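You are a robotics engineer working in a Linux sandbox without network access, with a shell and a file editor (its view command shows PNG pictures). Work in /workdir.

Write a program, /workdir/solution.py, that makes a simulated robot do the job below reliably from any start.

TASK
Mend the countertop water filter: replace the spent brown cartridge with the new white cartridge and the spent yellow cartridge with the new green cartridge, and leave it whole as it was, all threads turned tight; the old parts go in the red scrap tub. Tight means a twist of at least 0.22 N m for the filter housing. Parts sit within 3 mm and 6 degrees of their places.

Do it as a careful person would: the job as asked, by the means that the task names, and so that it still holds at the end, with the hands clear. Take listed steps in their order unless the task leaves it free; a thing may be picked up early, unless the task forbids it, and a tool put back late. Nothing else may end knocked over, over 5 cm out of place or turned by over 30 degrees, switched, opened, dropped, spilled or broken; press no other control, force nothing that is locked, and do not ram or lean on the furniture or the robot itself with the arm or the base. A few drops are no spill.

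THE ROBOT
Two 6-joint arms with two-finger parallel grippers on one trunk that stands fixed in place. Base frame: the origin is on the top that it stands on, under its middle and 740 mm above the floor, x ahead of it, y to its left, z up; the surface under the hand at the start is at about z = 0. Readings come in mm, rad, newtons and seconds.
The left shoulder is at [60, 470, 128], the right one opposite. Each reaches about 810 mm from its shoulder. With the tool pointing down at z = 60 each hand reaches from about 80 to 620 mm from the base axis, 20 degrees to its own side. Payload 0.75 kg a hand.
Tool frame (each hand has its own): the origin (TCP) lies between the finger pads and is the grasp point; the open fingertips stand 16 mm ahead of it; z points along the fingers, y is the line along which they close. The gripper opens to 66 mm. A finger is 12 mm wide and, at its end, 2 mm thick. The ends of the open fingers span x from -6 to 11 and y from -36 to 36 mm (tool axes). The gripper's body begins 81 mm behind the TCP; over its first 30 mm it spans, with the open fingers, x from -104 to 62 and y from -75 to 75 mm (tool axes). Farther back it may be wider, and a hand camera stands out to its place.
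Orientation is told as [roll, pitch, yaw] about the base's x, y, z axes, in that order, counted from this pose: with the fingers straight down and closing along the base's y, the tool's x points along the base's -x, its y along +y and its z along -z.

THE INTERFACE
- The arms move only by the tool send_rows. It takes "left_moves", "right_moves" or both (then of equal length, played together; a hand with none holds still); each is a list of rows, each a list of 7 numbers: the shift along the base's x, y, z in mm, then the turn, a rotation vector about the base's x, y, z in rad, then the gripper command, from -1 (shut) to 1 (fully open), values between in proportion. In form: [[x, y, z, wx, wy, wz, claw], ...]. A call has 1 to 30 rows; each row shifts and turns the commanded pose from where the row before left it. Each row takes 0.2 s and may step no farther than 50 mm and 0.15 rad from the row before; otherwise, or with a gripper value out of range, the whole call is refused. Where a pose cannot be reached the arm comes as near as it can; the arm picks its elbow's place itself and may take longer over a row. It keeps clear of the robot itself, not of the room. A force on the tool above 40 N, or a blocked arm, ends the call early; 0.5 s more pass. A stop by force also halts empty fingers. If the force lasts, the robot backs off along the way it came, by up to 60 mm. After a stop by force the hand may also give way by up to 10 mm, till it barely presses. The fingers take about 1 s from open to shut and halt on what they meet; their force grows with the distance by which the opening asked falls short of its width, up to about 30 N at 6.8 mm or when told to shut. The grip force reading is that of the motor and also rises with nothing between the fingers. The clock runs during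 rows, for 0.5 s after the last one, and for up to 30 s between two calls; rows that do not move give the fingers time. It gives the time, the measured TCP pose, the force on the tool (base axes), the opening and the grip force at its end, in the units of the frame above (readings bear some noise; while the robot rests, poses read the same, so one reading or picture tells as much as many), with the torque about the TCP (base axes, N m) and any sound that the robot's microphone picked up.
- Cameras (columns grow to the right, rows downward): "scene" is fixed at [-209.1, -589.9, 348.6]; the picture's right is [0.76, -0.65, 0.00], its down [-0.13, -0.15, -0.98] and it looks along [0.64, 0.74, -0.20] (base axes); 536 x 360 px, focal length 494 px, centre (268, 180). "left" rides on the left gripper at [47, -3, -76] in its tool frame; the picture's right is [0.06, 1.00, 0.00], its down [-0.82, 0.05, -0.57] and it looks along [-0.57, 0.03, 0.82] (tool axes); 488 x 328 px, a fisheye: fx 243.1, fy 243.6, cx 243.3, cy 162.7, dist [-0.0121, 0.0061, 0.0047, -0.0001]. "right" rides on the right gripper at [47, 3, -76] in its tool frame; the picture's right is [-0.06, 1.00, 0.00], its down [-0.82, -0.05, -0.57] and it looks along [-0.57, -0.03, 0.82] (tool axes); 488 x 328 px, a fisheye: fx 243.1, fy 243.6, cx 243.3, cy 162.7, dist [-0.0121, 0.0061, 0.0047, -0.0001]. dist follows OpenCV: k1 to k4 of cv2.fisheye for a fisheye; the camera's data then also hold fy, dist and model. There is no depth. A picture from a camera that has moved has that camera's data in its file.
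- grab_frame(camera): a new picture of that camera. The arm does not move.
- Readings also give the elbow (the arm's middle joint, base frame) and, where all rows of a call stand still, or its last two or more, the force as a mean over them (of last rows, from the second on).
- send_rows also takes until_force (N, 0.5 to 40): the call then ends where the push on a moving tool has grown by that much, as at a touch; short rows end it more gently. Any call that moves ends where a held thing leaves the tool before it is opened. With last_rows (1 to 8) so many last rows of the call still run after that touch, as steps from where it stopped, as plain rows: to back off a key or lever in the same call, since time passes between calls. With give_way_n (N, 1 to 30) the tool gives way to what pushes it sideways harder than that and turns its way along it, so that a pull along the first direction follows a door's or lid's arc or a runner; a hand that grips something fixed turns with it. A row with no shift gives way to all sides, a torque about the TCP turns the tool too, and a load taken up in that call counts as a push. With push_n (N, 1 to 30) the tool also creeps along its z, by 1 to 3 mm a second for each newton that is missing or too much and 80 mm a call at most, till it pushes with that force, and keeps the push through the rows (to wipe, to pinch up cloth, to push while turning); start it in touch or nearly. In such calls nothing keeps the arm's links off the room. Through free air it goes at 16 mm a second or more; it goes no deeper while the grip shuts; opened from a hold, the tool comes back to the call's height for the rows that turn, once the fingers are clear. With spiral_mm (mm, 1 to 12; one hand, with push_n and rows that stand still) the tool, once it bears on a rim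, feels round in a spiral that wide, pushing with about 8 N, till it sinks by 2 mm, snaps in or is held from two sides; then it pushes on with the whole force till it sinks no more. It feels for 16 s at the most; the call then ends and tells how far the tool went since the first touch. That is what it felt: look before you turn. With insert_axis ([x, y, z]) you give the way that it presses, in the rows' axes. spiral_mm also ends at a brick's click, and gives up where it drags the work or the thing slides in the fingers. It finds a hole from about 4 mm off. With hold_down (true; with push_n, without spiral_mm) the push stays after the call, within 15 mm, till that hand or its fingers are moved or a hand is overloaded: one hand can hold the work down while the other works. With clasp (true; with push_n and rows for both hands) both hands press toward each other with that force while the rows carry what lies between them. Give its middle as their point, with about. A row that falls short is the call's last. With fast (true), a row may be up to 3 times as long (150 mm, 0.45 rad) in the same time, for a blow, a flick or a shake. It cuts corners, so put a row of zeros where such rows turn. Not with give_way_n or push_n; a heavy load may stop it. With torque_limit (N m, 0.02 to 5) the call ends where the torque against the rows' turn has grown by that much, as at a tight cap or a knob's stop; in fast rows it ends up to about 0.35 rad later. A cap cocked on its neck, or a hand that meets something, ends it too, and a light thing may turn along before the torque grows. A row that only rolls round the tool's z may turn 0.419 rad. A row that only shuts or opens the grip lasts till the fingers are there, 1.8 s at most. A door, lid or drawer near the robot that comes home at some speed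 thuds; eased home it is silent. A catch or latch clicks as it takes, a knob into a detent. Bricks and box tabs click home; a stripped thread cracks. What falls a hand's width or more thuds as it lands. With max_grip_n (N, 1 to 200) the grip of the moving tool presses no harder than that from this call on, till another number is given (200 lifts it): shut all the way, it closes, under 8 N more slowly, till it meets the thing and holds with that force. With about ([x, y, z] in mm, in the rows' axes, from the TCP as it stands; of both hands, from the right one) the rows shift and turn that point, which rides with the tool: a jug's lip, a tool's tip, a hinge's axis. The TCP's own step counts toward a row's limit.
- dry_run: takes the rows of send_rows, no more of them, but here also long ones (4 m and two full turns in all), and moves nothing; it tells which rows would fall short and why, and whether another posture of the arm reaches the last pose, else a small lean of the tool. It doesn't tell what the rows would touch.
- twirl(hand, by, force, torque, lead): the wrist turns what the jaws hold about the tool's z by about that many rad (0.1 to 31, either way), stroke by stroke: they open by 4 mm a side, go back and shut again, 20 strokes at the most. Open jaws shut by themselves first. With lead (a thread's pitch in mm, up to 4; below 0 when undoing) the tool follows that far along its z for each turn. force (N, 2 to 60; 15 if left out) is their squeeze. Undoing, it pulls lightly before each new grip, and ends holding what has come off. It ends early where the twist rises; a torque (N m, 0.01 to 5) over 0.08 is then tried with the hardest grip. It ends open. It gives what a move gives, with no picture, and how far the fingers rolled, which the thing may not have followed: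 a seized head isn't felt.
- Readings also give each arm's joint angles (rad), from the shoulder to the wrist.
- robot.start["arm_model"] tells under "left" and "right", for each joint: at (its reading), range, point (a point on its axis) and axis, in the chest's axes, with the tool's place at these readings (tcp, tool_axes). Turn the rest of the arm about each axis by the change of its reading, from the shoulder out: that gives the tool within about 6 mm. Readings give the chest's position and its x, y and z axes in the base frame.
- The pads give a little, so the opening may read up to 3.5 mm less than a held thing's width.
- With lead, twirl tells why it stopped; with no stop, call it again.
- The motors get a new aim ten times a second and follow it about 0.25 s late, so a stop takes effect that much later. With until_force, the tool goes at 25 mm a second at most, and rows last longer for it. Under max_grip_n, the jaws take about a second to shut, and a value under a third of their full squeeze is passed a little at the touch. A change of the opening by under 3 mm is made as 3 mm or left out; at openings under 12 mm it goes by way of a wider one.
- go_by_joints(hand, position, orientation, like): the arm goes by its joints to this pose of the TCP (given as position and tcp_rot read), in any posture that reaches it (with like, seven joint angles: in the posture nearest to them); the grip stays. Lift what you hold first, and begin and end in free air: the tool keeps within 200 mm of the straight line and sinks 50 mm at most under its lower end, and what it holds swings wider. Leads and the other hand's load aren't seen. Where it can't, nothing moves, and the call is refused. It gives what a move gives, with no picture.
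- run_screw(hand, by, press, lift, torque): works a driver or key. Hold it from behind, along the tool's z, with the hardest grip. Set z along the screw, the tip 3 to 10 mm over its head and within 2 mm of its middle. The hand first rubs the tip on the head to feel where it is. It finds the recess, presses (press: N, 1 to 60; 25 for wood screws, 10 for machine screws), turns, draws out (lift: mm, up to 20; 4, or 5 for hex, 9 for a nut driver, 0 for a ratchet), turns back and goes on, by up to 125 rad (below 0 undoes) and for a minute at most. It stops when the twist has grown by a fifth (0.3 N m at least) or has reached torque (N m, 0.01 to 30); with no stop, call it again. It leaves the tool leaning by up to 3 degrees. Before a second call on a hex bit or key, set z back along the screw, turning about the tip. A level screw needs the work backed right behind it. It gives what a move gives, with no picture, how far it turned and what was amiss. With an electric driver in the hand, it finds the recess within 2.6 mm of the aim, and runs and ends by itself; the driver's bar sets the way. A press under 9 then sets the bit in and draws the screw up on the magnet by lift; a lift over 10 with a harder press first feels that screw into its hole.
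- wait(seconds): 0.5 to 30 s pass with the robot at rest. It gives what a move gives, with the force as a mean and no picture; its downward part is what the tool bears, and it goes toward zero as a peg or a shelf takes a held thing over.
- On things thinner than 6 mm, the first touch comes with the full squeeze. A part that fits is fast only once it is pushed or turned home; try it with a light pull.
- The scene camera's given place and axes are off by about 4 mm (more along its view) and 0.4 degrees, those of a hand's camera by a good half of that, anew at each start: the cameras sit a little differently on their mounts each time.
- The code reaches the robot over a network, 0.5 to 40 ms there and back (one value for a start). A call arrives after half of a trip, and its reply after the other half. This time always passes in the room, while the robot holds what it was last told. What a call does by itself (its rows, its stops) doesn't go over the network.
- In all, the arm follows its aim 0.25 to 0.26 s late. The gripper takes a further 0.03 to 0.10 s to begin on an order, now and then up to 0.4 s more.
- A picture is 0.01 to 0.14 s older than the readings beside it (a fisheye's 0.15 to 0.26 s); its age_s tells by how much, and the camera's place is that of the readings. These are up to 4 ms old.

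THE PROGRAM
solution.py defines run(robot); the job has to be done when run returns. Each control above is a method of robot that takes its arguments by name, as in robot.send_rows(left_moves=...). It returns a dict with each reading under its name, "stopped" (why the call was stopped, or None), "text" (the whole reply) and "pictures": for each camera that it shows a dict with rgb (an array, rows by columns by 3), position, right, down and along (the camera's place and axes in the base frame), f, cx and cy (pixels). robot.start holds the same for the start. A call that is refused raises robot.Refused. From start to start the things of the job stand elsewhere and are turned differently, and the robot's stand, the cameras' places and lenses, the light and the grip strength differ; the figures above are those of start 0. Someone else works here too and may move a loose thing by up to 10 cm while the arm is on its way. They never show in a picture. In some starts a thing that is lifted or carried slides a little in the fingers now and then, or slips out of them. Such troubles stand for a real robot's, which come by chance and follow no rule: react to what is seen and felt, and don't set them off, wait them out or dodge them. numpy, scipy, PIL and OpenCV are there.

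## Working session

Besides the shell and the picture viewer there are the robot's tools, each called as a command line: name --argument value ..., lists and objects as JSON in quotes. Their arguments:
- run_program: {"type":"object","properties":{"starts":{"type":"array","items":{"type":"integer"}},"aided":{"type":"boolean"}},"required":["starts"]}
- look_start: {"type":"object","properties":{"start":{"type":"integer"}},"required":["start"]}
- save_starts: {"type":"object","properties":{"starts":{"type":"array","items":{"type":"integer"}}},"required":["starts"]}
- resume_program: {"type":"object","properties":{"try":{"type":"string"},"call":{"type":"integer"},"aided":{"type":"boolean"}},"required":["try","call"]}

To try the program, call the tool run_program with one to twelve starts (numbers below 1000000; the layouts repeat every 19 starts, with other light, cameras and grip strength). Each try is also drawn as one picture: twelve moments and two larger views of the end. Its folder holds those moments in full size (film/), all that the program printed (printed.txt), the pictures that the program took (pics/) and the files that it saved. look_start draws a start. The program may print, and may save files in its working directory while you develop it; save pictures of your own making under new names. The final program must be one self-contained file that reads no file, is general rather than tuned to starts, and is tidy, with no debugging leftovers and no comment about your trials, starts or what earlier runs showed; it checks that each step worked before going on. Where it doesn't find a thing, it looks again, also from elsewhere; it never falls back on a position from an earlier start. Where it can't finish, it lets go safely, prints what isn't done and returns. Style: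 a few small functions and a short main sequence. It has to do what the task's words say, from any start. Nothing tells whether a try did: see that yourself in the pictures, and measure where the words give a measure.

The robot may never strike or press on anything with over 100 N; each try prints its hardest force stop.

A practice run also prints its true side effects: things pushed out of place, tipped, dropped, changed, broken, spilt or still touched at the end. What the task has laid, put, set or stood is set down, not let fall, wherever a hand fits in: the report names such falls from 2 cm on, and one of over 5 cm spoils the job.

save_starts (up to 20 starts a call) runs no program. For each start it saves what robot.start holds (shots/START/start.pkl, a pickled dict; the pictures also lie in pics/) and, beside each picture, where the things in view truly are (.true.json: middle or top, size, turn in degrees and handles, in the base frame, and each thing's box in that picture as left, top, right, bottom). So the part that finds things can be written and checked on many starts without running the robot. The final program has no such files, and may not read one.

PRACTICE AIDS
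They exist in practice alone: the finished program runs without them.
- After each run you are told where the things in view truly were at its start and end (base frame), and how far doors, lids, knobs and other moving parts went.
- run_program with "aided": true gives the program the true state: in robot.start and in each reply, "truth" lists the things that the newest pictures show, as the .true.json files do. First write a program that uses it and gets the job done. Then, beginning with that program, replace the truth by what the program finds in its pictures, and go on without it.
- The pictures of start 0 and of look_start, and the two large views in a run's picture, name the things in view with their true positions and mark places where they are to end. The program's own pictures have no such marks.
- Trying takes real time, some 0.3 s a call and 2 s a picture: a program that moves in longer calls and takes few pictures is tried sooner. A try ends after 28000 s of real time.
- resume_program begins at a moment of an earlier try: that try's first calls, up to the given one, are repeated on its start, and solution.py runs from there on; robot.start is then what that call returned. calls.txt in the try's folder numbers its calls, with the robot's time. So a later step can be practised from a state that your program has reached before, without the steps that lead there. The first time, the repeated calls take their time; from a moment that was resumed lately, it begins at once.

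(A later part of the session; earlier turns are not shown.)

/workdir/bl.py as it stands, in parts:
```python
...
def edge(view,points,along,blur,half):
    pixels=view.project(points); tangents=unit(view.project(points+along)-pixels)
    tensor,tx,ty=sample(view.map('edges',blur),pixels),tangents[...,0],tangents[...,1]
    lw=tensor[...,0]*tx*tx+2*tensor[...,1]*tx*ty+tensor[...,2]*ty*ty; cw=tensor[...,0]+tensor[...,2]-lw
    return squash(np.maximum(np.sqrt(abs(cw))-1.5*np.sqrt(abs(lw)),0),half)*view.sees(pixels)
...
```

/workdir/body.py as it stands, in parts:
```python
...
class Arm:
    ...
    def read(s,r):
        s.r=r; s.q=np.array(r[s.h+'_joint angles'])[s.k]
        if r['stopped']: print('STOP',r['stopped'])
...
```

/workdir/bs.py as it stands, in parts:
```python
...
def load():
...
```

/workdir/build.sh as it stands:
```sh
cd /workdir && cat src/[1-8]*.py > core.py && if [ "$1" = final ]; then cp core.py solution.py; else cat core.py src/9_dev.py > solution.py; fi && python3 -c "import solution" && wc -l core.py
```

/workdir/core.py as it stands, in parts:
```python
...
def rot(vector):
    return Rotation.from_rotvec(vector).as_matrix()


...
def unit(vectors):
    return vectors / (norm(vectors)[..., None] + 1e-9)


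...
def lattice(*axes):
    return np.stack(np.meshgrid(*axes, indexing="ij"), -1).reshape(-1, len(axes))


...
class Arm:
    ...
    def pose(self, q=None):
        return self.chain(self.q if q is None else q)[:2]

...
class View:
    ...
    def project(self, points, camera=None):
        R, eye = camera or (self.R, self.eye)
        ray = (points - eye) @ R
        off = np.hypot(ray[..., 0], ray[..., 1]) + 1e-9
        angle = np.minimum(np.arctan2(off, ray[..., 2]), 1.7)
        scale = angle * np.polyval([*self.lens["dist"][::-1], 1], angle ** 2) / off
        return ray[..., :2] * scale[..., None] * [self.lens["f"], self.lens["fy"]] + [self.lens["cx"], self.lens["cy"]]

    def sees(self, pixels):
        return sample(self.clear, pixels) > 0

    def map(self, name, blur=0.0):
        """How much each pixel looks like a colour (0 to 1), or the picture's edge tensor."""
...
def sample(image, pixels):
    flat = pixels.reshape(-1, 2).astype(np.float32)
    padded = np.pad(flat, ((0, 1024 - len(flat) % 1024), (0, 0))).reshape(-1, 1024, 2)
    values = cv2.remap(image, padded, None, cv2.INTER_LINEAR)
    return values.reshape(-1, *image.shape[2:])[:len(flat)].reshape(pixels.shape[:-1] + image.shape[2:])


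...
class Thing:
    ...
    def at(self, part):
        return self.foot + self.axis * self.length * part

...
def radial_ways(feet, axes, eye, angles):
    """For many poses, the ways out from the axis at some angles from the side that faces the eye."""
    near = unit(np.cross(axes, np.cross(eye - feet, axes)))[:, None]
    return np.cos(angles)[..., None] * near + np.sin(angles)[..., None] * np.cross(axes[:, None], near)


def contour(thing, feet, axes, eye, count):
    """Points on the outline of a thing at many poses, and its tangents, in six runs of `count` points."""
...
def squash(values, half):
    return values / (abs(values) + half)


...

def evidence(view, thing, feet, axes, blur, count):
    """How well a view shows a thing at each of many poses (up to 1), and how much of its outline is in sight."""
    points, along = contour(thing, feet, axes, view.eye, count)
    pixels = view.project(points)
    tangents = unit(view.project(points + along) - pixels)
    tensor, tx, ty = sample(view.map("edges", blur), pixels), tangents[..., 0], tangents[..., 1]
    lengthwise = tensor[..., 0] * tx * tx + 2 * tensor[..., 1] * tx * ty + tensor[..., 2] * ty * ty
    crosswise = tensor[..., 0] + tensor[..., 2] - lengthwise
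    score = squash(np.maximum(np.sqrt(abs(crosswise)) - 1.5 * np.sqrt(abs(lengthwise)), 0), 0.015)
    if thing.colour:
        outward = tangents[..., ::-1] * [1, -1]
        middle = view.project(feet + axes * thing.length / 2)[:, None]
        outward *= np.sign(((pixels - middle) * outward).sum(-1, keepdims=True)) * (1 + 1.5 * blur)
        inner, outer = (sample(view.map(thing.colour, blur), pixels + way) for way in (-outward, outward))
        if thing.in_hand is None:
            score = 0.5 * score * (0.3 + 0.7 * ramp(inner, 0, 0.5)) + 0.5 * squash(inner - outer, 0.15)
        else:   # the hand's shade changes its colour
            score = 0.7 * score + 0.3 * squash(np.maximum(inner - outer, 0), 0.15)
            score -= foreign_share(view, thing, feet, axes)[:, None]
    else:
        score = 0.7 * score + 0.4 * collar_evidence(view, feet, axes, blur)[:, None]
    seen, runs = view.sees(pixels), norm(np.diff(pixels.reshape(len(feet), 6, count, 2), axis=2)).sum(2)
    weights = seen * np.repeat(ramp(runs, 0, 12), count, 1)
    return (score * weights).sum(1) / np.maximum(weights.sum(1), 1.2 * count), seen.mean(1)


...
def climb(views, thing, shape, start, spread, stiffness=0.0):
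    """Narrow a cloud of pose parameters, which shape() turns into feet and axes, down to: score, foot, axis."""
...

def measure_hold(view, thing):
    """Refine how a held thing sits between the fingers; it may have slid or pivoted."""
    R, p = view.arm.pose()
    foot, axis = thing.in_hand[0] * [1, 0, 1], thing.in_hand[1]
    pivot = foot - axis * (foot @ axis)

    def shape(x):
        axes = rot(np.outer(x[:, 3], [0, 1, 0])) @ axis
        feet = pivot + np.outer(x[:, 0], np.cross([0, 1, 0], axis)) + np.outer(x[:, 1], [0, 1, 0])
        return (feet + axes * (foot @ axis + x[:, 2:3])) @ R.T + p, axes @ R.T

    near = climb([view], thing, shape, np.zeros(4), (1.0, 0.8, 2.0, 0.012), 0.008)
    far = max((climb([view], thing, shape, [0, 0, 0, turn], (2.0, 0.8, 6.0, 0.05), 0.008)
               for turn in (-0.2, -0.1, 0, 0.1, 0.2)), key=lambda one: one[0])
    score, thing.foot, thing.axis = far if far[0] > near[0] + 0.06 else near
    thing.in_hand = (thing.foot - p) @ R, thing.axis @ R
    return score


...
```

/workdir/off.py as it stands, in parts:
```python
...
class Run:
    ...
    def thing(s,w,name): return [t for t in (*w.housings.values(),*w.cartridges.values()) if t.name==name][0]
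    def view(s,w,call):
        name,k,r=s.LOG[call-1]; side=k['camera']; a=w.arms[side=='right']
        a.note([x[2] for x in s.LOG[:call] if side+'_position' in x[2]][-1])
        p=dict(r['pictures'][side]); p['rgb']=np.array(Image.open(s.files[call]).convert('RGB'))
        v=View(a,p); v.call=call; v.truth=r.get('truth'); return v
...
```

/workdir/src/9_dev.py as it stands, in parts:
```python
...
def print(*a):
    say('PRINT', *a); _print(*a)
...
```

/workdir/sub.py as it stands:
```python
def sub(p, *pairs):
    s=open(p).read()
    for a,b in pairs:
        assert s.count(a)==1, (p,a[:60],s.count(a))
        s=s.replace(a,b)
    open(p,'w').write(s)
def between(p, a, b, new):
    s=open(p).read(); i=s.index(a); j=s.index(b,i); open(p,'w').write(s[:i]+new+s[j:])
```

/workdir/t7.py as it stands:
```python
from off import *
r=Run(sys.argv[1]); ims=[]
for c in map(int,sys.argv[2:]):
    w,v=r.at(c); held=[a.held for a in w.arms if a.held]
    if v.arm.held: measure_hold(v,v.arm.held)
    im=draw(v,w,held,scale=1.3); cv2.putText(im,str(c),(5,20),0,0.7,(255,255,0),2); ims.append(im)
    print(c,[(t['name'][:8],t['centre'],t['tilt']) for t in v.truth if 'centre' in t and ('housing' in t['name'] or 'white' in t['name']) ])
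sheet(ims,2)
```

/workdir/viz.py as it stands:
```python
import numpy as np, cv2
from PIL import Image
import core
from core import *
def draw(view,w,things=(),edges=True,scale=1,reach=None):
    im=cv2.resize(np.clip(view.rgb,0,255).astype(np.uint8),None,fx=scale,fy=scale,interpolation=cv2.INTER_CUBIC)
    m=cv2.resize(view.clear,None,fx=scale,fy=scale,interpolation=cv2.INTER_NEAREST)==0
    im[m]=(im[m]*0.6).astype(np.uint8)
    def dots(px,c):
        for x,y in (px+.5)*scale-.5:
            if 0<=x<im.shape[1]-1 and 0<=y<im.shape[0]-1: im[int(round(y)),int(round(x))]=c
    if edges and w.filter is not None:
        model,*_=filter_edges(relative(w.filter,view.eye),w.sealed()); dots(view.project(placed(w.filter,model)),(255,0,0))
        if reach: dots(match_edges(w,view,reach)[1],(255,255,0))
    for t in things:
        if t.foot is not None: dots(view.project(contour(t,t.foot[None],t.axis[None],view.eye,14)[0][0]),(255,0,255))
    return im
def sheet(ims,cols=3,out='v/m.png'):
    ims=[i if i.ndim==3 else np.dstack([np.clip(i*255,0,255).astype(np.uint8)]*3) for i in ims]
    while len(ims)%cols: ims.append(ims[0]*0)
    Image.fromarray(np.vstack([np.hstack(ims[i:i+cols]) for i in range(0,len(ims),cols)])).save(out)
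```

```bash
cd /workdir && f=runs/024_start11/trace.txt; n=$(grep -n 'held thing left' $f | head -1 | cut -d: -f1); sed -n "$((n-6)),+95p" $f | grep -v ' roll \| grip \|choose\| swing\|settle' | cut -c1-210 | head -64; echo; f=runs/024_start10/trace.txt; n=$(grep -n 'find its thread' $f | head -1 | cut -d: -f1); sed -n "$((n-18)),+36p" $f | grep -v ' roll \| grip \|choose\| swing' | cut -c1-200
```

```text
[97 t=177]    ! send_rows stopped in row 12 (left hand): the held thing left the tool; the commanded pose is now the measured one stopped in row 12 (left hand): the held thing left the tool; the commanded pose 
[97 t=177] PRINT Mishap: the left arm was stopped: stopped in row 12 (left hand): the held thing left the tool; the commanded pose is now the measured one
[97 t=177] >> recover 
[97 t=177] >> let_go left
[100 t=181]        line l 1 p [296.1  16.3 323.8] tip z 323.8 miss [ 0.2 -1.2 10.4] 13.2 F [8.9, -16.8, 9.8] T [0.11, 0.11, -0.07] j6 2.85 gap 66.0 
[100 t=181] >> open_housing left brown
[104 t=192]        line l 1 p [299.1  14.7 203.3] tip z 203.3 miss [-1.1  0.9 -0.2] 0.4 F [-9.0, 15.7, -7.1] T [-0.06, -0.13, 0.14] j6 -0.21 gap 66.0 
[106 t=194]     align 1 True filter [299.7 -71. ] -0.1 fit 188/0.91 err [-0.3 -1. ]
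[107 t=195]        line l 1 p [300.3  12.4 183.7] tip z 183.7 miss [ 0.4 -1.6  2.2] 0.0 F [9.3, -18.9, 4.4] T [0.15, 0.01, 0.13] j6 -0.21 gap 66.0 
[111 t=199]        line l 1 p [301.   13.3 146.1] tip z 146.1 miss [ 1.1 -0.7  2.6] 0.3 F [5.6, -13.3, 3.6] T [0.12, -0.04, 0.01] j6 -0.21 gap 66.0 
[135 t=287]    ! send_rows stopped in row 18 (left hand): the torque grew by the amount asked; the commanded pose is now the measured one stopped in row 18 (left hand): the torque grew by the amount asked; the 
[135 t=287]     screw_down 20.75
[135 t=287] >> take_off left housing of the brown cartridge
[152 t=330]    ! send_rows None left hand out of reach, approached as far as the arm can: row 7 (row 7: joint 5 at its end (1 is at the shoulder); short by 3.0 mm and 0.0 rad)
[152 t=330] PRINT Mishap: the left arm was stopped: out of reach
[152 t=330] >> recover 
[153 t=331]        line l 1 p [294.4  22.  260.1] tip z 150.5 miss [ 0.7 -2.   7.5] 6.5 F [0.5, -2.0, -4.4] T [-0.08, -0.04, -0.04] j6 2.88 gap 53.5 
[153 t=331] >> open_housing left brown
[153 t=331] >> park left
[155 t=334]        line l 1 p [269.9  66.1 250.8] tip z 141.2 miss [-2.6  1.5 -6.5] 0.5 F [7.3, -13.5, 5.4] T [0.14, 0.0, 0.0] j6 2.88 gap 53.5 
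[157 t=342]        line l 1 p [140.3  36.1 150.1] tip z 40.1 miss [-2.5 -0.2  0.1] 0.2 F [-1.2, 11.8, -3.9] T [-0.11, -0.02, 0.09] j6 1.42 gap 53.5 
[159 t=343]     hold housing of the brown cartridge 0.61 [  4.8  -0.9 111.2] -2.0 gap 53.5 est [139.8  35.6  94.8] tilt 0.7 err [-0.2  0.6 -7.2] truetilt 3
[160 t=345]        line l 1 p [142.9  36.6 116.8] tip z 5.5 miss [-0.6  0.1  0.5] 0.3 F [-2.2, -0.2, 2.9] T [0.13, -0.06, 0.05] j6 1.42 gap 53.5 
[164 t=349]        lower l 4 p [142.7  37.1 104.8] tip z -6.5  F [-0.7, 0.0, 9.0] T [0.59, 0.07, -0.01] j6 1.42 gap 53.5 -6.54269437038235
[164 t=349] >> let_go left
[167 t=353]        line l 1 p [143.1  36.4 166.4] tip z 166.4 miss [ 2.2 -0.5 -0.3] 0.1 F [0.8, -3.2, -4.2] T [-0.1, -0.11, 0.09] j6 1.42 gap 66.0 
[169 t=354]     see housing of the brown cartridge 0.64 standing 20 [139.7  33.9   0. ]
[169 t=354]     track housing of the brown cartridge est [139.7  33.9  56. ] tilt 0.0 err [-1.3 -0.1  0. ] truetilt 0
[169 t=354] >> discard brown cartridge
[169 t=354] >> pick left brown cartridge
[171 t=358]        line l 1 p [142.8  38.  189.6] tip z 189.6 miss [-0.1  0.6 -0.9] 0.1 F [1.3, -0.4, -5.9] T [-0.12, -0.01, -0.1] j6 1.42 gap 53.0 
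[173 t=363]        line l 1 p [281.2  45.2 166.1] tip z 166.1 miss [-0.5 -0.2  0.4] 0.2 F [1.2, -0.5, 3.5] T [0.12, 0.02, -0.09] j6 0.12 gap 53.0 
[175 t=364]     align 1 True filter [300.  -71.4] -0.2 fit 115/0.97 err [ 0.  -1.4]
[176 t=366]        line l 1 p [289.8  32.5 151.2] tip z 151.2 miss [ 1.  -1.1  2.9] 0.7 F [-5.3, 6.2, -0.3] T [0.11, 0.06, 0.13] j6 0.11 gap 53.0 
[177 t=367]        line l 1 p [299.4  13.9 117. ] tip z 117.0 miss [-0.9  0.3 -1. ] 0.3 F [-3.9, 8.6, 1.3] T [0.13, 0.1, -0.01] j6 0.11 gap 53.0 
[180 t=371]        line l 1 p [299.5  14.3 156.4] tip z 76.0 miss [-1.7  1.9 -2. ] 0.6 F [-0.3, -1.1, -6.1] T [-0.12, -0.04, 0.04] j6 0.09 gap 30.2 
[182 t=372]     hold brown cartridge 0.80 [47.4  0.6 62.9] -36.9 gap 30.2 est [300.1  14.8 125.1] tilt 0.3 err [ 1.1 -2.2  1.1] truetilt 1
[183 t=375]        line l 1 p [300.4  15.3 208.5] tip z 129.7 miss [ 0.7  0.8 -0.3] 0.2 F [-0.5, -1.5, -6.2] T [-0.12, -0.09, 0.09] j6 0.08 gap 30.2 
[185 t=381]        line l 1 p [344.7 186.4 104.5] tip z 79.3 miss [-0.6  0.6 -0.3] 0.3 F [0.2, -1.6, 3.3] T [0.13, 0.03, -0.07] j6 -0.52 gap 30.2 
[187 t=382]     hold brown cartridge 0.76 [48.   0.5 62.3] -36.9 gap 30.2 est [342.3 216.1  95.4] tilt 71.2 err [ 0.3 -1.9 -0.6] truetilt 70
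[188 t=386]        line l 1 p [347.8 184.6  31.4] tip z 6.6 miss [ 2.9 -1.2  1.8] 0.2 F [0.5, -3.7, 6.9] T [0.26, 0.16, -0.09] j6 -0.48 gap 30.2 
[188 t=386] >> let_go left

[466 t=748]        line r 1 p [ 142.5 -157.1  270.3] tip z 174.6 miss [ 0.8  1.9 -0.7] 0.2 F [-2.2, -7.9, -7.7] T [0.13, 0.02, 0.06] j6 0.75 gap 52.2 
[468 t=751]        line r 1 p [ 293.  -151.8  238.6] tip z 142.8 miss [ 0.1  2.7 -2.2] 0.5 F [7.4, 10.3, 4.1] T [-0.14, 0.0, 0.09] j6 0.90 gap 52.2 
[470 t=752]     hold housing of the yellow cartridge 0.85 [ 0.3  0.5 97.5] -0.1 gap 52.2 est [ 291.9 -151.8  196.5] tilt 1.1 err [-9.1  2.2  2.5] truetilt 2
[470 t=752]     align 1 True filter [293.8 -69.2] 0.2 fit 198/0.96 err [-6.2  0.8]
[471 t=754]        line r 1 p [ 291.5 -154.3  237.7] tip z 140.2 miss [-0.4  0.6 -0.3] 0.3 F [8.0, 9.0, 3.1] T [-0.07, 0.1, 0.03] j6 0.90 gap 52.2 
[471 t=754]        settle r 1 p [ 291.5 -154.3  237.7] tip z 140.2 miss [-0.4  0.6 -0.3] 0.3 F [8.0, 9.0, 3.1] T [-0.07, 0.1, 0.03] j6 0.90 gap 52.2 
[472 t=756]        line r 1 p [ 291.6 -156.8  166.3] tip z 68.8 miss [-0.4 -2.1  1.8] 0.2 F [1.0, 1.8, 2.9] T [-0.04, 0.1, 0.06] j6 0.90 gap 52.2 
[474 t=758]     hold housing of the yellow cartridge 0.86 [ 0.1 -0.1 97.7] -0.0 gap 52.2 est [ 292.  -156.4  124.6] tilt 0.3 err [-8.   0.6  2.6] truetilt 0
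[474 t=758]     align 1 True filter [294.5 -68.9] 0.2 fit 163/0.90 err [-5.5  1.1]
[479 t=762]        settle r 5 p [ 292.3 -155.5  162.4] tip z 64.7 miss [-0.7 -1.2 -3.9] 0.3 F [-3.9, -3.6, -1.5] T [0.15, -0.02, -0.08] j6 0.90 gap 52.2 
[480 t=764]        line r 1 p [ 295.2 -152.3  155.2] tip z 57.5 miss [3.1 2.9 3.5] 0.9 F [0.9, 1.0, 3.7] T [-0.08, 0.11, -0.08] j6 0.90 gap 52.2 
[482 t=766]        lower r 2 p [ 296.  -152.4  154.4] tip z 56.7  F [2.0, 3.3, 15.3] T [-0.62, 0.31, -0.1] j6 0.90 gap 52.2 5.702968580473154
[483 t=768]     on_thread False [ 297.7 -152.4   53.4] -0.19 est [ 292.  -156.4  124.6] tilt 0.3 err [-11.   -3.4  16.6] truetilt 3
[484 t=769]        lower r 1 p [ 295.8 -153.1  151.1] tip z 53.4  F [0.1, -1.3, 16.7] T [-0.46, 0.25, -0.17] j6 0.66 gap 52.5 2.4192657202798955
[485 t=770]     on_thread False [ 296.9 -151.7   53.6] -0.19 est [ 292.  -156.4  124.6] tilt 0.3 err [-10.   -3.4  16.6] truetilt 3
[485 t=770] PRINT Mishap: the housing of the yellow cartridge doesn't find its thread
[485 t=770] >> recover 
[486 t=774]        line r 1 p [ 293.2 -154.   240.1] tip z 142.4 miss [-2.6 -1.7 -0.6] 0.5 F [-0.6, -0.8, -4.9] T [-0.03, -0.02, -0.05] j6 0.41 gap 52.5 
[486 t=774] >> close_housing right yellow
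[486 t=774] >> put_on right housing of the yellow cartridge yellow
[489 t=777]     hold housing of the yellow cartridge 0.80 [ 4.3 -1.  98.9] -1.1 gap 52.5 est [ 288.6 -153.1  199.1] tilt 1.2 err [-10.4   0.9   0.1] truetilt 4
[489 t=777]     align 1 True filter [294.2 -68.8] 0.2 fit 201/0.97 err [-5.8  1.2]
[490 t=778]        line r 1 p [ 295.8 -152.1  242.3] tip z 143.4 miss [0.5 1.3 0.3] 0.4 F [-5.2, -7.4, -5.0] T [-0.09, 0.1, 0.15] j6 0.90 gap 52.5 
[490 t=778]        settle r 1 p [ 295.8 -152.1  242.3] tip z 143.4 miss [0.5 1.3 0.3] 0.4 F [-5.2, -7.4, -5.0] T [-0.09, 0.1, 0.15] j6 0.90 gap 52.5 
[491 t=781]        line r 1 p [ 296.5 -151.8  169.2] tip z 70.2 miss [1.5 1.7 3.2] 0.5 F [0.7, -0.9, 1.6] T [0.0, 0.05, -0.13] j6 0.91 gap 52.5 
[493 t=782]     hold housing of the yellow cartridge 0.81 [ 4.7 -1.2 98.6] -1.0 gap 52.5 est [ 293.7 -152.7  126.5] tilt 0.5 err [-10.3   0.3   0.5] truetilt 3
[493 t=782]     align 1 True filter [294.1 -69.5] 0.1 fit 146/0.92 err [-5.9  0.5]
[495 t=784]        settle r 2 p [ 294.9 -153.3  168.3] tip z 69.6 miss [-0.4 -0.3 -0.9] 0.1 F [-0.3, 0.7, 2.8] T [-0.05, 0.13, 0.01] j6 0.91 gap 52.5 
[496 t=786]        line r 1 p [ 295.6 -152.6  154.3] tip z 55.6 miss [0.6 0.6 1.6] 0.1 F [1.5, 1.4, 3.6] T [-0.06, 0.14, 0.1] j6 0.91 gap 52.5 
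[498 t=788]        lower r 2 p [ 295.9 -152.8  151.4] tip z 52.7  F [3.7, 2.2, 13.9] T [-0.37, 0.21, 0.05] j6 0.91 gap 52.5 1.7346403053391128
[499 t=790]     on_thread False [ 293.2 -154.7   52.3] -0.15 est [ 293.7 -152.7  126.5] tilt 0.5 err [-8.3  0.3 18.5] truetilt 3
```

```bash
cd /workdir && f=runs/024_start11/trace.txt; n=$(grep -n 'go into its' $f | head -1 | cut -d: -f1); sed -n "$((n-18)),+40p" $f | grep -v ' roll \| grip \|choose\| swing' | cut -c1-190; f=runs/024_start2/trace.txt; n=$(grep -n 'has missed' $f | head -1 | cut -d: -f1); sed -n "$((n-14)),+30p" $f | grep -v ' roll \|choose\| swing' | cut -c1-190
```

```text
[206 t=412]        line l 1 p [ 53.7 134.  117.9] tip z 38.0 miss [-0.7  5.  -2. ] 0.7 F [-0.2, -0.7, -5.3] T [-0.08, -0.03, 0.07] j6 1.33 gap 30.6 
[208 t=413]     hold white cartridge 0.73 [-0.7  0.3 79.2] 0.1 gap 30.6 est [ 54.2 134.3  86.8] tilt 0.9 err [ 0.2 -0.7  0.8] truetilt 1
[209 t=416]        line l 1 p [ 52.5 133.7 208.2] tip z 129.0 miss [-1.6  0.3 -1.2] 0.3 F [1.8, -0.1, -5.0] T [-0.12, -0.04, -0.17] j6 1.33 gap 30.6 
[211 t=421]        line l 1 p [299.6  10.9 154.5] tip z 75.3 miss [-0.8 -2.  -8.7] 0.6 F [8.9, -19.1, 2.3] T [0.15, -0.06, 0.0] j6 1.09 gap 30.4 
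[213 t=422]     hold white cartridge 0.74 [-0.9  0.3 79.4] 0.1 gap 30.4 est [299.9  11.8 122. ] tilt 0.7 err [-0.1 -0.2 -0. ] truetilt 1
[213 t=422]     align 1 True filter [300.1 -70.9] -0.0 fit 148/0.88 err [ 0.1 -0.9]
[215 t=424]        line l 1 p [300.2  13.2 153.4] tip z 74.0 miss [ 0.8 -0.9 -0.5] 0.3 F [9.1, -18.1, 2.6] T [0.06, 0.11, 0.09] j6 1.09 gap 30.4 
[215 t=424]        settle l 2 p [300.2  13.2 153.4] tip z 74.0 miss [ 0.8 -0.9 -0.5] 0.3 F [9.1, -18.1, 2.6] T [0.06, 0.11, 0.09] j6 1.09 gap 30.4 
[216 t=425]        line l 1 p [298.1  13.9 143.2] tip z 63.8 miss [-1.5  0.1 -1.2] 0.1 F [7.9, -14.9, 1.7] T [0.21, -0.01, -0.04] j6 1.09 gap 30.4 
[218 t=426]     hold white cartridge 0.76 [-1.5  0.4 79.6] 0.2 gap 30.4 est [299.3  14.2 112.1] tilt 0.1 err [1.3 0.2 0.1] truetilt 0
[218 t=426]     align 1 True filter [300.9 -70.5] 0.0 fit 148/0.92 err [ 0.9 -0.5]
[222 t=431]        line l 1 p [298.   15.9 143.8] tip z 64.2 miss [-1.6  2.3 -0.5] 0.4 F [-4.2, 8.6, -3.6] T [-0.01, -0.07, 0.04] j6 1.09 gap 30.4 
[223 t=432]        settle l 5 p [299.   13.9 145.3] tip z 65.7 miss [-0.2 -0.5  1. ] 0.4 F [-3.0, 6.1, -2.9] T [0.1, 0.01, -0.08] j6 1.09 gap 30.4 
[224 t=433]        line l 1 p [300.2  11.9 139.6] tip z 60.0 miss [ 1.3 -3.4  6. ] 1.0 F [4.9, -7.9, 8.0] T [0.3, 0.05, -0.03] j6 1.09 gap 30.4 
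[226 t=435]        lower l 2 p [300.9  12.7 139.5] tip z 59.9  F [3.1, -5.6, 13.7] T [0.42, 0.25, -0.04] j6 1.09 gap 30.4 21.933935016053184
[226 t=435] PRINT Mishap: the white cartridge doesn't go into its socket
[226 t=435] >> recover 
[227 t=438]        line l 1 p [299.3  13.7 226.2] tip z 146.6 miss [-1.8  0.6  3.6] 0.3 F [-8.6, 16.0, -8.4] T [-0.07, -0.08, 0.12] j6 1.09 gap 30.4 
[227 t=438] >> insert left white cartridge brown
[230 t=441]     hold white cartridge 0.70 [-0.7  0.4 79.3] 0.1 gap 30.4 est [302.3  13.  131.9] tilt 0.2 err [ 1.3 -0.  -0.1] truetilt 1
[230 t=441]     align 1 True filter [300.7 -70.3] 0.1 fit 142/0.90 err [ 0.7 -0.3]
[233 t=444]        settle l 3 p [300.8  14.3 164.4] tip z 85.1 miss [0.5 0.2 0.7] 0.2 F [1.0, -4.5, -2.8] T [-0.07, 0.06, 0.07] j6 1.09 gap 30.4 
[234 t=445]        line l 1 p [301.3  13.4 143.8] tip z 64.5 miss [ 1.3 -1.3 -0.5] 0.3 F [8.6, -17.1, 1.6] T [0.13, 0.01, 0.08] j6 1.09 gap 30.4 
[236 t=446]     hold white cartridge 0.74 [-0.3  0.4 78.9] -0.2 gap 30.4 est [301.8  13.7 112.3] tilt 0.4 err [ 0.8 -0.3  1.3] truetilt 1
[236 t=446]     align 1 True filter [301.  -70.4] 0.1 fit 137/0.93 err [ 1.  -0.4]
[240 t=451]        settle l 4 p [300.6  14.2 144. ] tip z 65.1 miss [0.1 0.1 0.2] 0.2 F [4.0, -7.7, 0.0] T [0.11, 0.02, -0.08] j6 1.09 gap 30.4 
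[241 t=452]        line l 1 p [300.4  13.6 133. ] tip z 54.1 miss [ 0.3 -0.9  0.1] 0.3 F [6.5, -12.0, 1.4] T [0.11, 0.18, 0.0] j6 1.09 gap 30.4 
[247 t=459]        lower l 6 p [299.8  14.5 117.8] tip z 38.9  F [5.8, -10.8, 7.5] T [0.39, 0.24, -0.01] j6 1.09 gap 30.4 0.8694916738015621
[247 t=459] >> let_go left
[250 t=464]        line l 1 p [300.   14.9 179.8] tip z 179.8 miss [ 1.  -0.2 -0. ] 0.3 F [-7.0, 15.0, -4.8] T [-0.13, 0.04, -0.13] j6 1.09 gap 53.4 
[252 t=465]     align 1 True filter [300.5 -70.4] -0.0 fit 169/0.91 err [ 0.5 -0.4]
[252 t=465]     in_socket white cartridge brown 0.81
[252 t=465] >> close_housing left brown
[252 t=465] >> put_on left housing of the brown cartridge brown
[958 t=1326]        settle r 2 p [ 200.4 -157.7  245.8] tip z 128.8 miss [ 0.9  0.  -0.9] 0.1 F [4.0, 7.2, 2.6] T [0.09, -0.01, 0.06] j6 1.29 gap 52.4 
[959 t=1328]        line r 1 p [ 199.3 -156.8  185.5] tip z 68.4 miss [-0.5  1.1  1.4] 0.1 F [1.2, 0.3, 3.6] T [-0.1, 0.13, 0.09] j6 1.32 gap 52.4 
[961 t=1329]     hold housing of the yellow cartridge 0.76 [ 23.9  -1.1 116.4] -10.0 gap 52.4 est [ 196.  -158.   122.7] tilt 0.0 err [-1.   1.   2.7] truetilt 1
[961 t=1329]     align 1 True filter [197.1 -74.3] -0.5 fit 69/0.87 err [0.1 1.7]
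[963 t=1331]        line r 1 p [ 197.9 -158.   184.9] tip z 66.1 miss [-0.2  0.4 -0.6] 0.2 F [3.3, 7.2, 0.9] T [-0.14, 0.01, -0.05] j6 1.33 gap 52.4 
[963 t=1331]        settle r 2 p [ 197.9 -158.   184.9] tip z 66.1 miss [-0.2  0.4 -0.6] 0.2 F [3.3, 7.2, 0.9] T [-0.14, 0.01, -0.05] j6 1.33 gap 52.4 
[964 t=1333]        line r 1 p [ 197.5 -157.7  174.1] tip z 55.3 miss [-0.2  1.3  1.3] 0.4 F [1.4, 0.0, 1.8] T [-0.07, 0.15, -0.01] j6 1.33 gap 52.4 
[966 t=1335]        lower r 2 p [ 197.3 -159.5  172.7] tip z 53.9  F [-0.3, -2.8, 17.7] T [-0.75, 0.18, -0.02] j6 1.33 gap 52.4 2.948273802238191
[967 t=1336]    ! send_rows stopped in row 3 (right hand): the torque grew by the amount asked; the commanded pose is now the measured one stopped in row 3 (right hand): the torque grew by t
[967 t=1336]     on_thread True [ 195.2 -159.2   54.2] 0.19 est [ 196.  -158.   122.7] tilt 0.0 err [ 1.   2.  15.7] truetilt 0
[969 t=1338]        grip r 1 p [ 197.8 -158.9  176. ] tip z 176.0  F [1.9, 0.4, -3.2] T [-0.09, 0.11, 0.1] j6 1.33 gap 66.0 
[971 t=1342]        grip r 1 p [ 196.4 -154.8  183.8] tip z 183.8  F [-1.3, -1.0, 1.6] T [0.09, 0.05, -0.06] j6 -2.83 gap 0.0 
[971 t=1342] PRINT Mishap: the right hand has missed the housing of the yellow cartridge
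[971 t=1342] >> recover 
[971 t=1342] >> search housing of the yellow cartridge
[992 t=1369]     see housing of the yellow cartridge 0.23 standing 170 [184.  -37.3  38. ]
[992 t=1369]     see housing of the yellow cartridge 0.31 lying 170 [ 40. -18.  27.]
[992 t=1369]     find_loose housing of the yellow cartridge 6 170 False None est [ 196.  -158.   122.7] tilt 0.0 err [ 1.   2.  15.7] truetilt 0
```

```bash
cd /workdir && python3 - <<'EOF'
from sub import *
sub('src/3_vision.py', ('''def evidence(view, thing, feet, axes, blur, count):''','''def edge_strength(view, points, along, blur):
    """The pixels of points on a curve, its tangents there, and how plain an edge runs along it."""
    pixels = view.project(points)
    tangents = unit(view.project(points + along) - pixels)
    tensor, tx, ty = sample(view.map("edges", blur), pixels), tangents[..., 0], tangents[..., 1]
    lengthwise = tensor[..., 0] * tx * tx + 2 * tensor[..., 1] * tx * ty + tensor[..., 2] * ty * ty
    crosswise = tensor[..., 0] + tensor[..., 2] - lengthwise
    return pixels, tangents, np.maximum(np.sqrt(abs(crosswise)) - 1.5 * np.sqrt(abs(lengthwise)), 0)


def evidence(view, thing, feet, axes, blur, count):'''),
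('''    points, along = contour(thing, feet, axes, view.eye, count)
    pixels = view.project(points)
    tangents = unit(view.project(points + along) - pixels)
    tensor, tx, ty = sample(view.map("edges", blur), pixels), tangents[..., 0], tangents[..., 1]
    lengthwise = tensor[..., 0] * tx * tx + 2 * tensor[..., 1] * tx * ty + tensor[..., 2] * ty * ty
    crosswise = tensor[..., 0] + tensor[..., 2] - lengthwise
    score = squash(np.maximum(np.sqrt(abs(crosswise)) - 1.5 * np.sqrt(abs(lengthwise)), 0), 0.015)
''','''    pixels, tangents, strength = edge_strength(view, *contour(thing, feet, axes, view.eye, count), blur)
    score = squash(strength, 0.015)
'''))
s=open('src/3_vision.py').read(); i=s.index('def measure_hold(')
s=s[:i]+'''def lid_slide(view, thing, shape, depth):
    """How far a held housing, whose top should lie at a depth in the grip, has slid: its lid's far rim shows it."""
    trials = lattice(np.arange(-5, 5.1, 0.5), [-1, 0, 1], np.arange(-14, 27, 0.5) - depth, [0])
    feet, axes = shape(trials)
    out = radial_ways(feet, axes, view.eye, np.pi + np.linspace(-1.3, 1.3, 25))
    rims = (feet + axes * (thing.length - 3))[:, None] + (thing.radius - 0.4) * out
    pixels, _, strength = edge_strength(view, rims, np.cross(axes[:, None], out), 0.5)
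    scores = (squash(strength, 0.008) * view.sees(pixels)).mean(1)
    return trials[np.argmax(scores - 0.003 * trials[:, 0] ** 2 - 0.003 * np.minimum(abs(trials[:, 2]), 8)), 2]


def measure_hold(view, thing):
    """Refine how a held thing sits between the fingers; it may have slid or pivoted."""
    R, p = view.arm.pose()
    foot, axis = thing.in_hand[0] * [1, 0, 1], thing.in_hand[1]
    pivot = foot - axis * (foot @ axis)

    def shape(x):
        axes = rot(np.outer(x[:, 3], [0, 1, 0])) @ axis
        feet = pivot + np.outer(x[:, 0], np.cross([0, 1, 0], axis)) + np.outer(x[:, 1], [0, 1, 0])
        return (feet + axes * (foot @ axis + x[:, 2:3])) @ R.T + p, axes @ R.T

    if thing.colour or axis[2] > -0.9:
        slides, play = (0, -11, -22), 6.0
    else:
        slides, play = (lid_slide(view, thing, shape, foot @ axis + thing.length),), 1.5
    starts = [(slides[0], turn) for turn in (-0.2, -0.1, 0.1, 0.2)] + [(slide, 0) for slide in slides]
    near = climb([view], thing, shape, [0, 0, slides[0], 0], (1.0, 0.8, min(play, 2.0), 0.012), 0.008)
    far = max((climb([view], thing, shape, [0, 0, *start], (2.0, 0.8, play, 0.05), 0.008) for start in starts),
              key=lambda one: one[0])
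    score, thing.foot, thing.axis = far if far[0] > near[0] + 0.06 else near
    thing.in_hand = (thing.foot - p) @ R, thing.axis @ R
    return score


'''
open('src/3_vision.py','w').write(s)
EOF
sh build.sh; cat > bs2.py <<'EOF'
from off import *
import core
DATA=[x for x in pickle.load(open('bs.pkl','rb')) if not (x[0]=='024_start2' and x[1]>860)]
def job(i):
    d,c,v,h,t,T=DATA[i]; v.rgb=v.rgb.astype(np.float32); v.maps={}; res=[]
    for dz in (0,18):
        t.in_hand=(h[0]+h[1]*dz,h[1]); s=core.measure_hold(v,t); res.append(((t.at(.5)-T['centre'])@t.axis,t.in_hand[0]))
    v.maps={}; return res
if __name__=='__main__':
    from multiprocessing import Pool
    R=Pool(2).map(job,range(len(DATA)))
    for kind in ('housing','white','green','brown','yellow'):
        sel=[(x,r) for x,r in zip(DATA,R) if (x[4].colour or 'housing')==kind]
        for k in (0,1):
            e=np.array([r[k][0] for x,r in sel]); print(kind,len(e),'med %.1f sd %.1f'%(np.median(e),1.5*np.median(abs(e-np.median(e)))),[(x[0][4:],x[1],round(r[k][0])) for x,r in sel if abs(r[k][0])>7][:9])
EOF
time python3 bs2.py
```

```text
1514 core.py
housing 119 med -0.1 sd 1.7 [('start9', 427, -8), ('start11', 338, -7), ('start14', 269, -35)]
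housing 119 med -0.0 sd 1.8 [('start9', 427, -8), ('start11', 481, -7), ('start14', 269, -35)]
white 36 med 0.3 sd 0.6 []
white 36 med 0.3 sd 1.0 [('start8', 154, 12), ('start9', 169, 10), ('start10', 155, 14)]
green 44 med -0.5 sd 0.8 []
green 44 med -0.4 sd 1.3 []
brown 26 med 0.5 sd 1.7 []
brown 26 med 1.1 sd 3.4 [('start1', 131, 14), ('start6', 138, 7), ('start8', 130, 15), ('start10', 129, 12), ('start17', 131, 9), ('start2', 132, 10)]
yellow 42 med -0.0 sd 1.2 [('start6', 309, -11)]
yellow 42 med -0.1 sd 1.4 [('start6', 309, -7)]
real	1m39.304s
user	3m13.532s
sys	0m2.737s
```

```bash
cd /workdir && grep -n '^\[2[67][0-9] ' runs/024_start14/trace.txt | grep -v ' roll \| grip \|choose\| swing' | cut -c1-200 | head -14
```

```text
240:[261 t=434]        line r 1 p [ 301.7 -158.4  242.4] tip z 140.9 miss [-0.3 -2.5 -2.1] 0.9 F [-6.0, -7.7, -6.4] T [0.12, -0.03, -0.03] j6 -2.85 gap 52.4 
241:[263 t=435]     hold housing of the yellow cartridge 0.74 [  1.5  -0.2 100.7] -1.0 gap 52.4 est [ 300.9 -158.8  197.6] tilt 0.8 err [-0.1 -1.8 -9.4] truetilt 3
242:[263 t=435] >> park right
244:[264 t=438]        line r 1 p [ 301.1 -158.5  272.7] tip z 172.0 miss [-0.9 -0.3 -3.4] 0.3 F [-7.5, -9.3, -7.5] T [0.05, -0.11, 0.01] j6 -2.85 gap 52.4 
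246:[267 t=452]        line r 1 p [ 140.2 -215.6  140. ] tip z 39.3 miss [-2.  -0.2 -0.7] 0.3 F [-0.7, 0.7, 3.2] T [-0.11, 0.05, -0.03] j6 1.20 gap 52.4 
247:[269 t=453]     hold housing of the yellow cartridge 0.68 [  1.3   0.4 100.5] -0.5 gap 52.4 est [ 140.  -215.4   95.6] tilt 0.3 err [ 3.   0.6 -9.4] truetilt 2
248:[270 t=456]        line r 1 p [ 140.8 -216.1  106.5] tip z 6.0 miss [-1.7  0.5  1. ] 0.2 F [-1.1, 1.6, 2.9] T [-0.13, -0.06, 0.0] j6 1.20 gap 52.4 
249:[275 t=461]        lower r 5 p [ 143.4 -216.    91.9] tip z -8.6  F [0.9, -1.6, 17.8] T [-0.78, 0.36, 0.1] j6 1.20 gap 52.4 -8.622613720641652
250:[275 t=461] >> let_go right
252:[278 t=465]        line r 1 p [ 143.5 -217.6  156.6] tip z 156.6 miss [ 1.  -1.2  2.8] 0.4 F [1.1, 0.7, -5.9] T [0.09, -0.08, -0.02] j6 1.20 gap 66.0 
```

```bash
cd /workdir && python3 t7.py 024_start14 263 269 | cut -c1-100
```

```text
263 [('white ca', [300.0, 14.0, 86.0], 0), ('filter h', [299.0, 14.0, 98.0], 0), ('filter h', [299.0
269 [('white ca', [300.0, 14.0, 86.0], 0), ('filter h', [299.0, 14.0, 98.0], 0), ('filter h', [299.0
```

View /workdir/v/m.png

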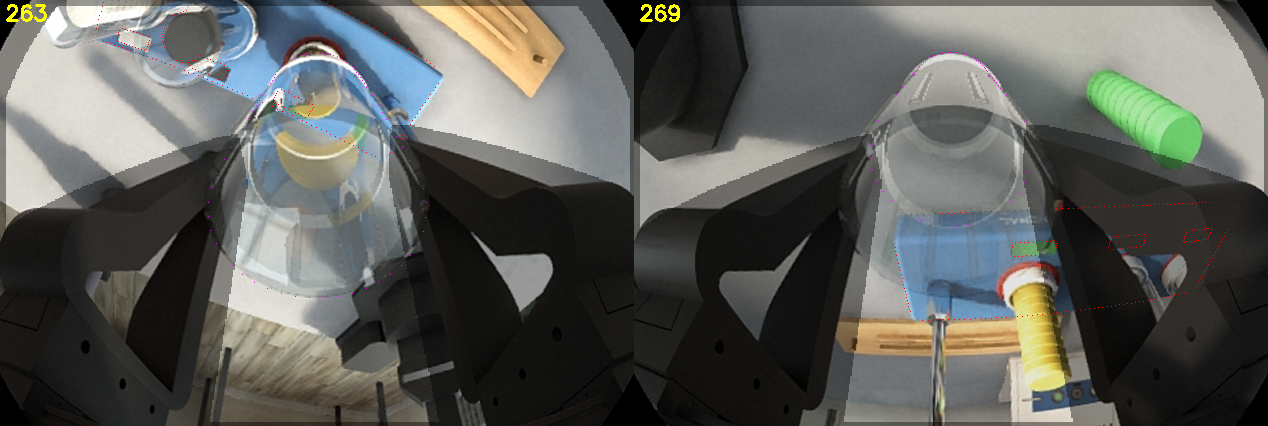

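```bash
cd /workdir && cat > bl3.py <<'EOF'
from bl import *
def job(k):
    d,c,v,h,t,T=DATA[k]; v.rgb=v.rgb.astype(np.float32); v.maps={}; R,p=v.arm.pose()
    G=lattice(np.arange(-5,5.1,.5),[-1,0,1],S-15); tops=G@R.T+p; axes=np.tile(-R[:,2],(len(G),1)); res={}
    out=radial_ways(tops,axes,v.eye,np.pi+np.linspace(-1.3,1.3,25))
    res['f']=edge(v,tops[:,None]+26.6*out-3*axes[:,None],np.cross(axes[:,None],out),0.5,0.008).mean(1)
    gl=v.map('glow',0.5); out=radial_ways(tops,axes,v.eye,np.linspace(-1.0,1.0,15))
    o,b,i=(sample(gl,v.project(tops[:,None]+r*out-2*axes[:,None])) for r in (30.5,28,24.5)); res['n']=squash((o+i)/2-b,0.08).mean(1)
    return G,res,(T['centre']-p)@R[:,2]+56-97
if __name__=='__main__':
    from multiprocessing import Pool
    Rs=Pool(2).map(job,range(len(DATA)))
    for ex in ['f','f+0.3*n','f+0.5*n']:
        A=[];B=[]
        for G,res,tr in Rs:
            s=eval(ex,{},res)-0.003*G[:,0]**2; sl=G[:,2]+15; m=s[sl>12].max()-s[sl<8].max()
            (B if tr>12 else A).append(round(m*100))
        print(ex,sorted(A)[-10:],B)
EOF
python3 bl3.py
```

```text
f [-6, -5, -4, -4, -4, -4, -4, -3, 1, 3] [23, 23, 43]
f+0.3*n [-7, -6, -5, -4, -4, -3, -3, -1, 0, 8] [24, 23, 36]
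f+0.5*n [-6, -5, -4, -4, -4, -2, 1, 1, 2, 9] [26, 24, 30]
```

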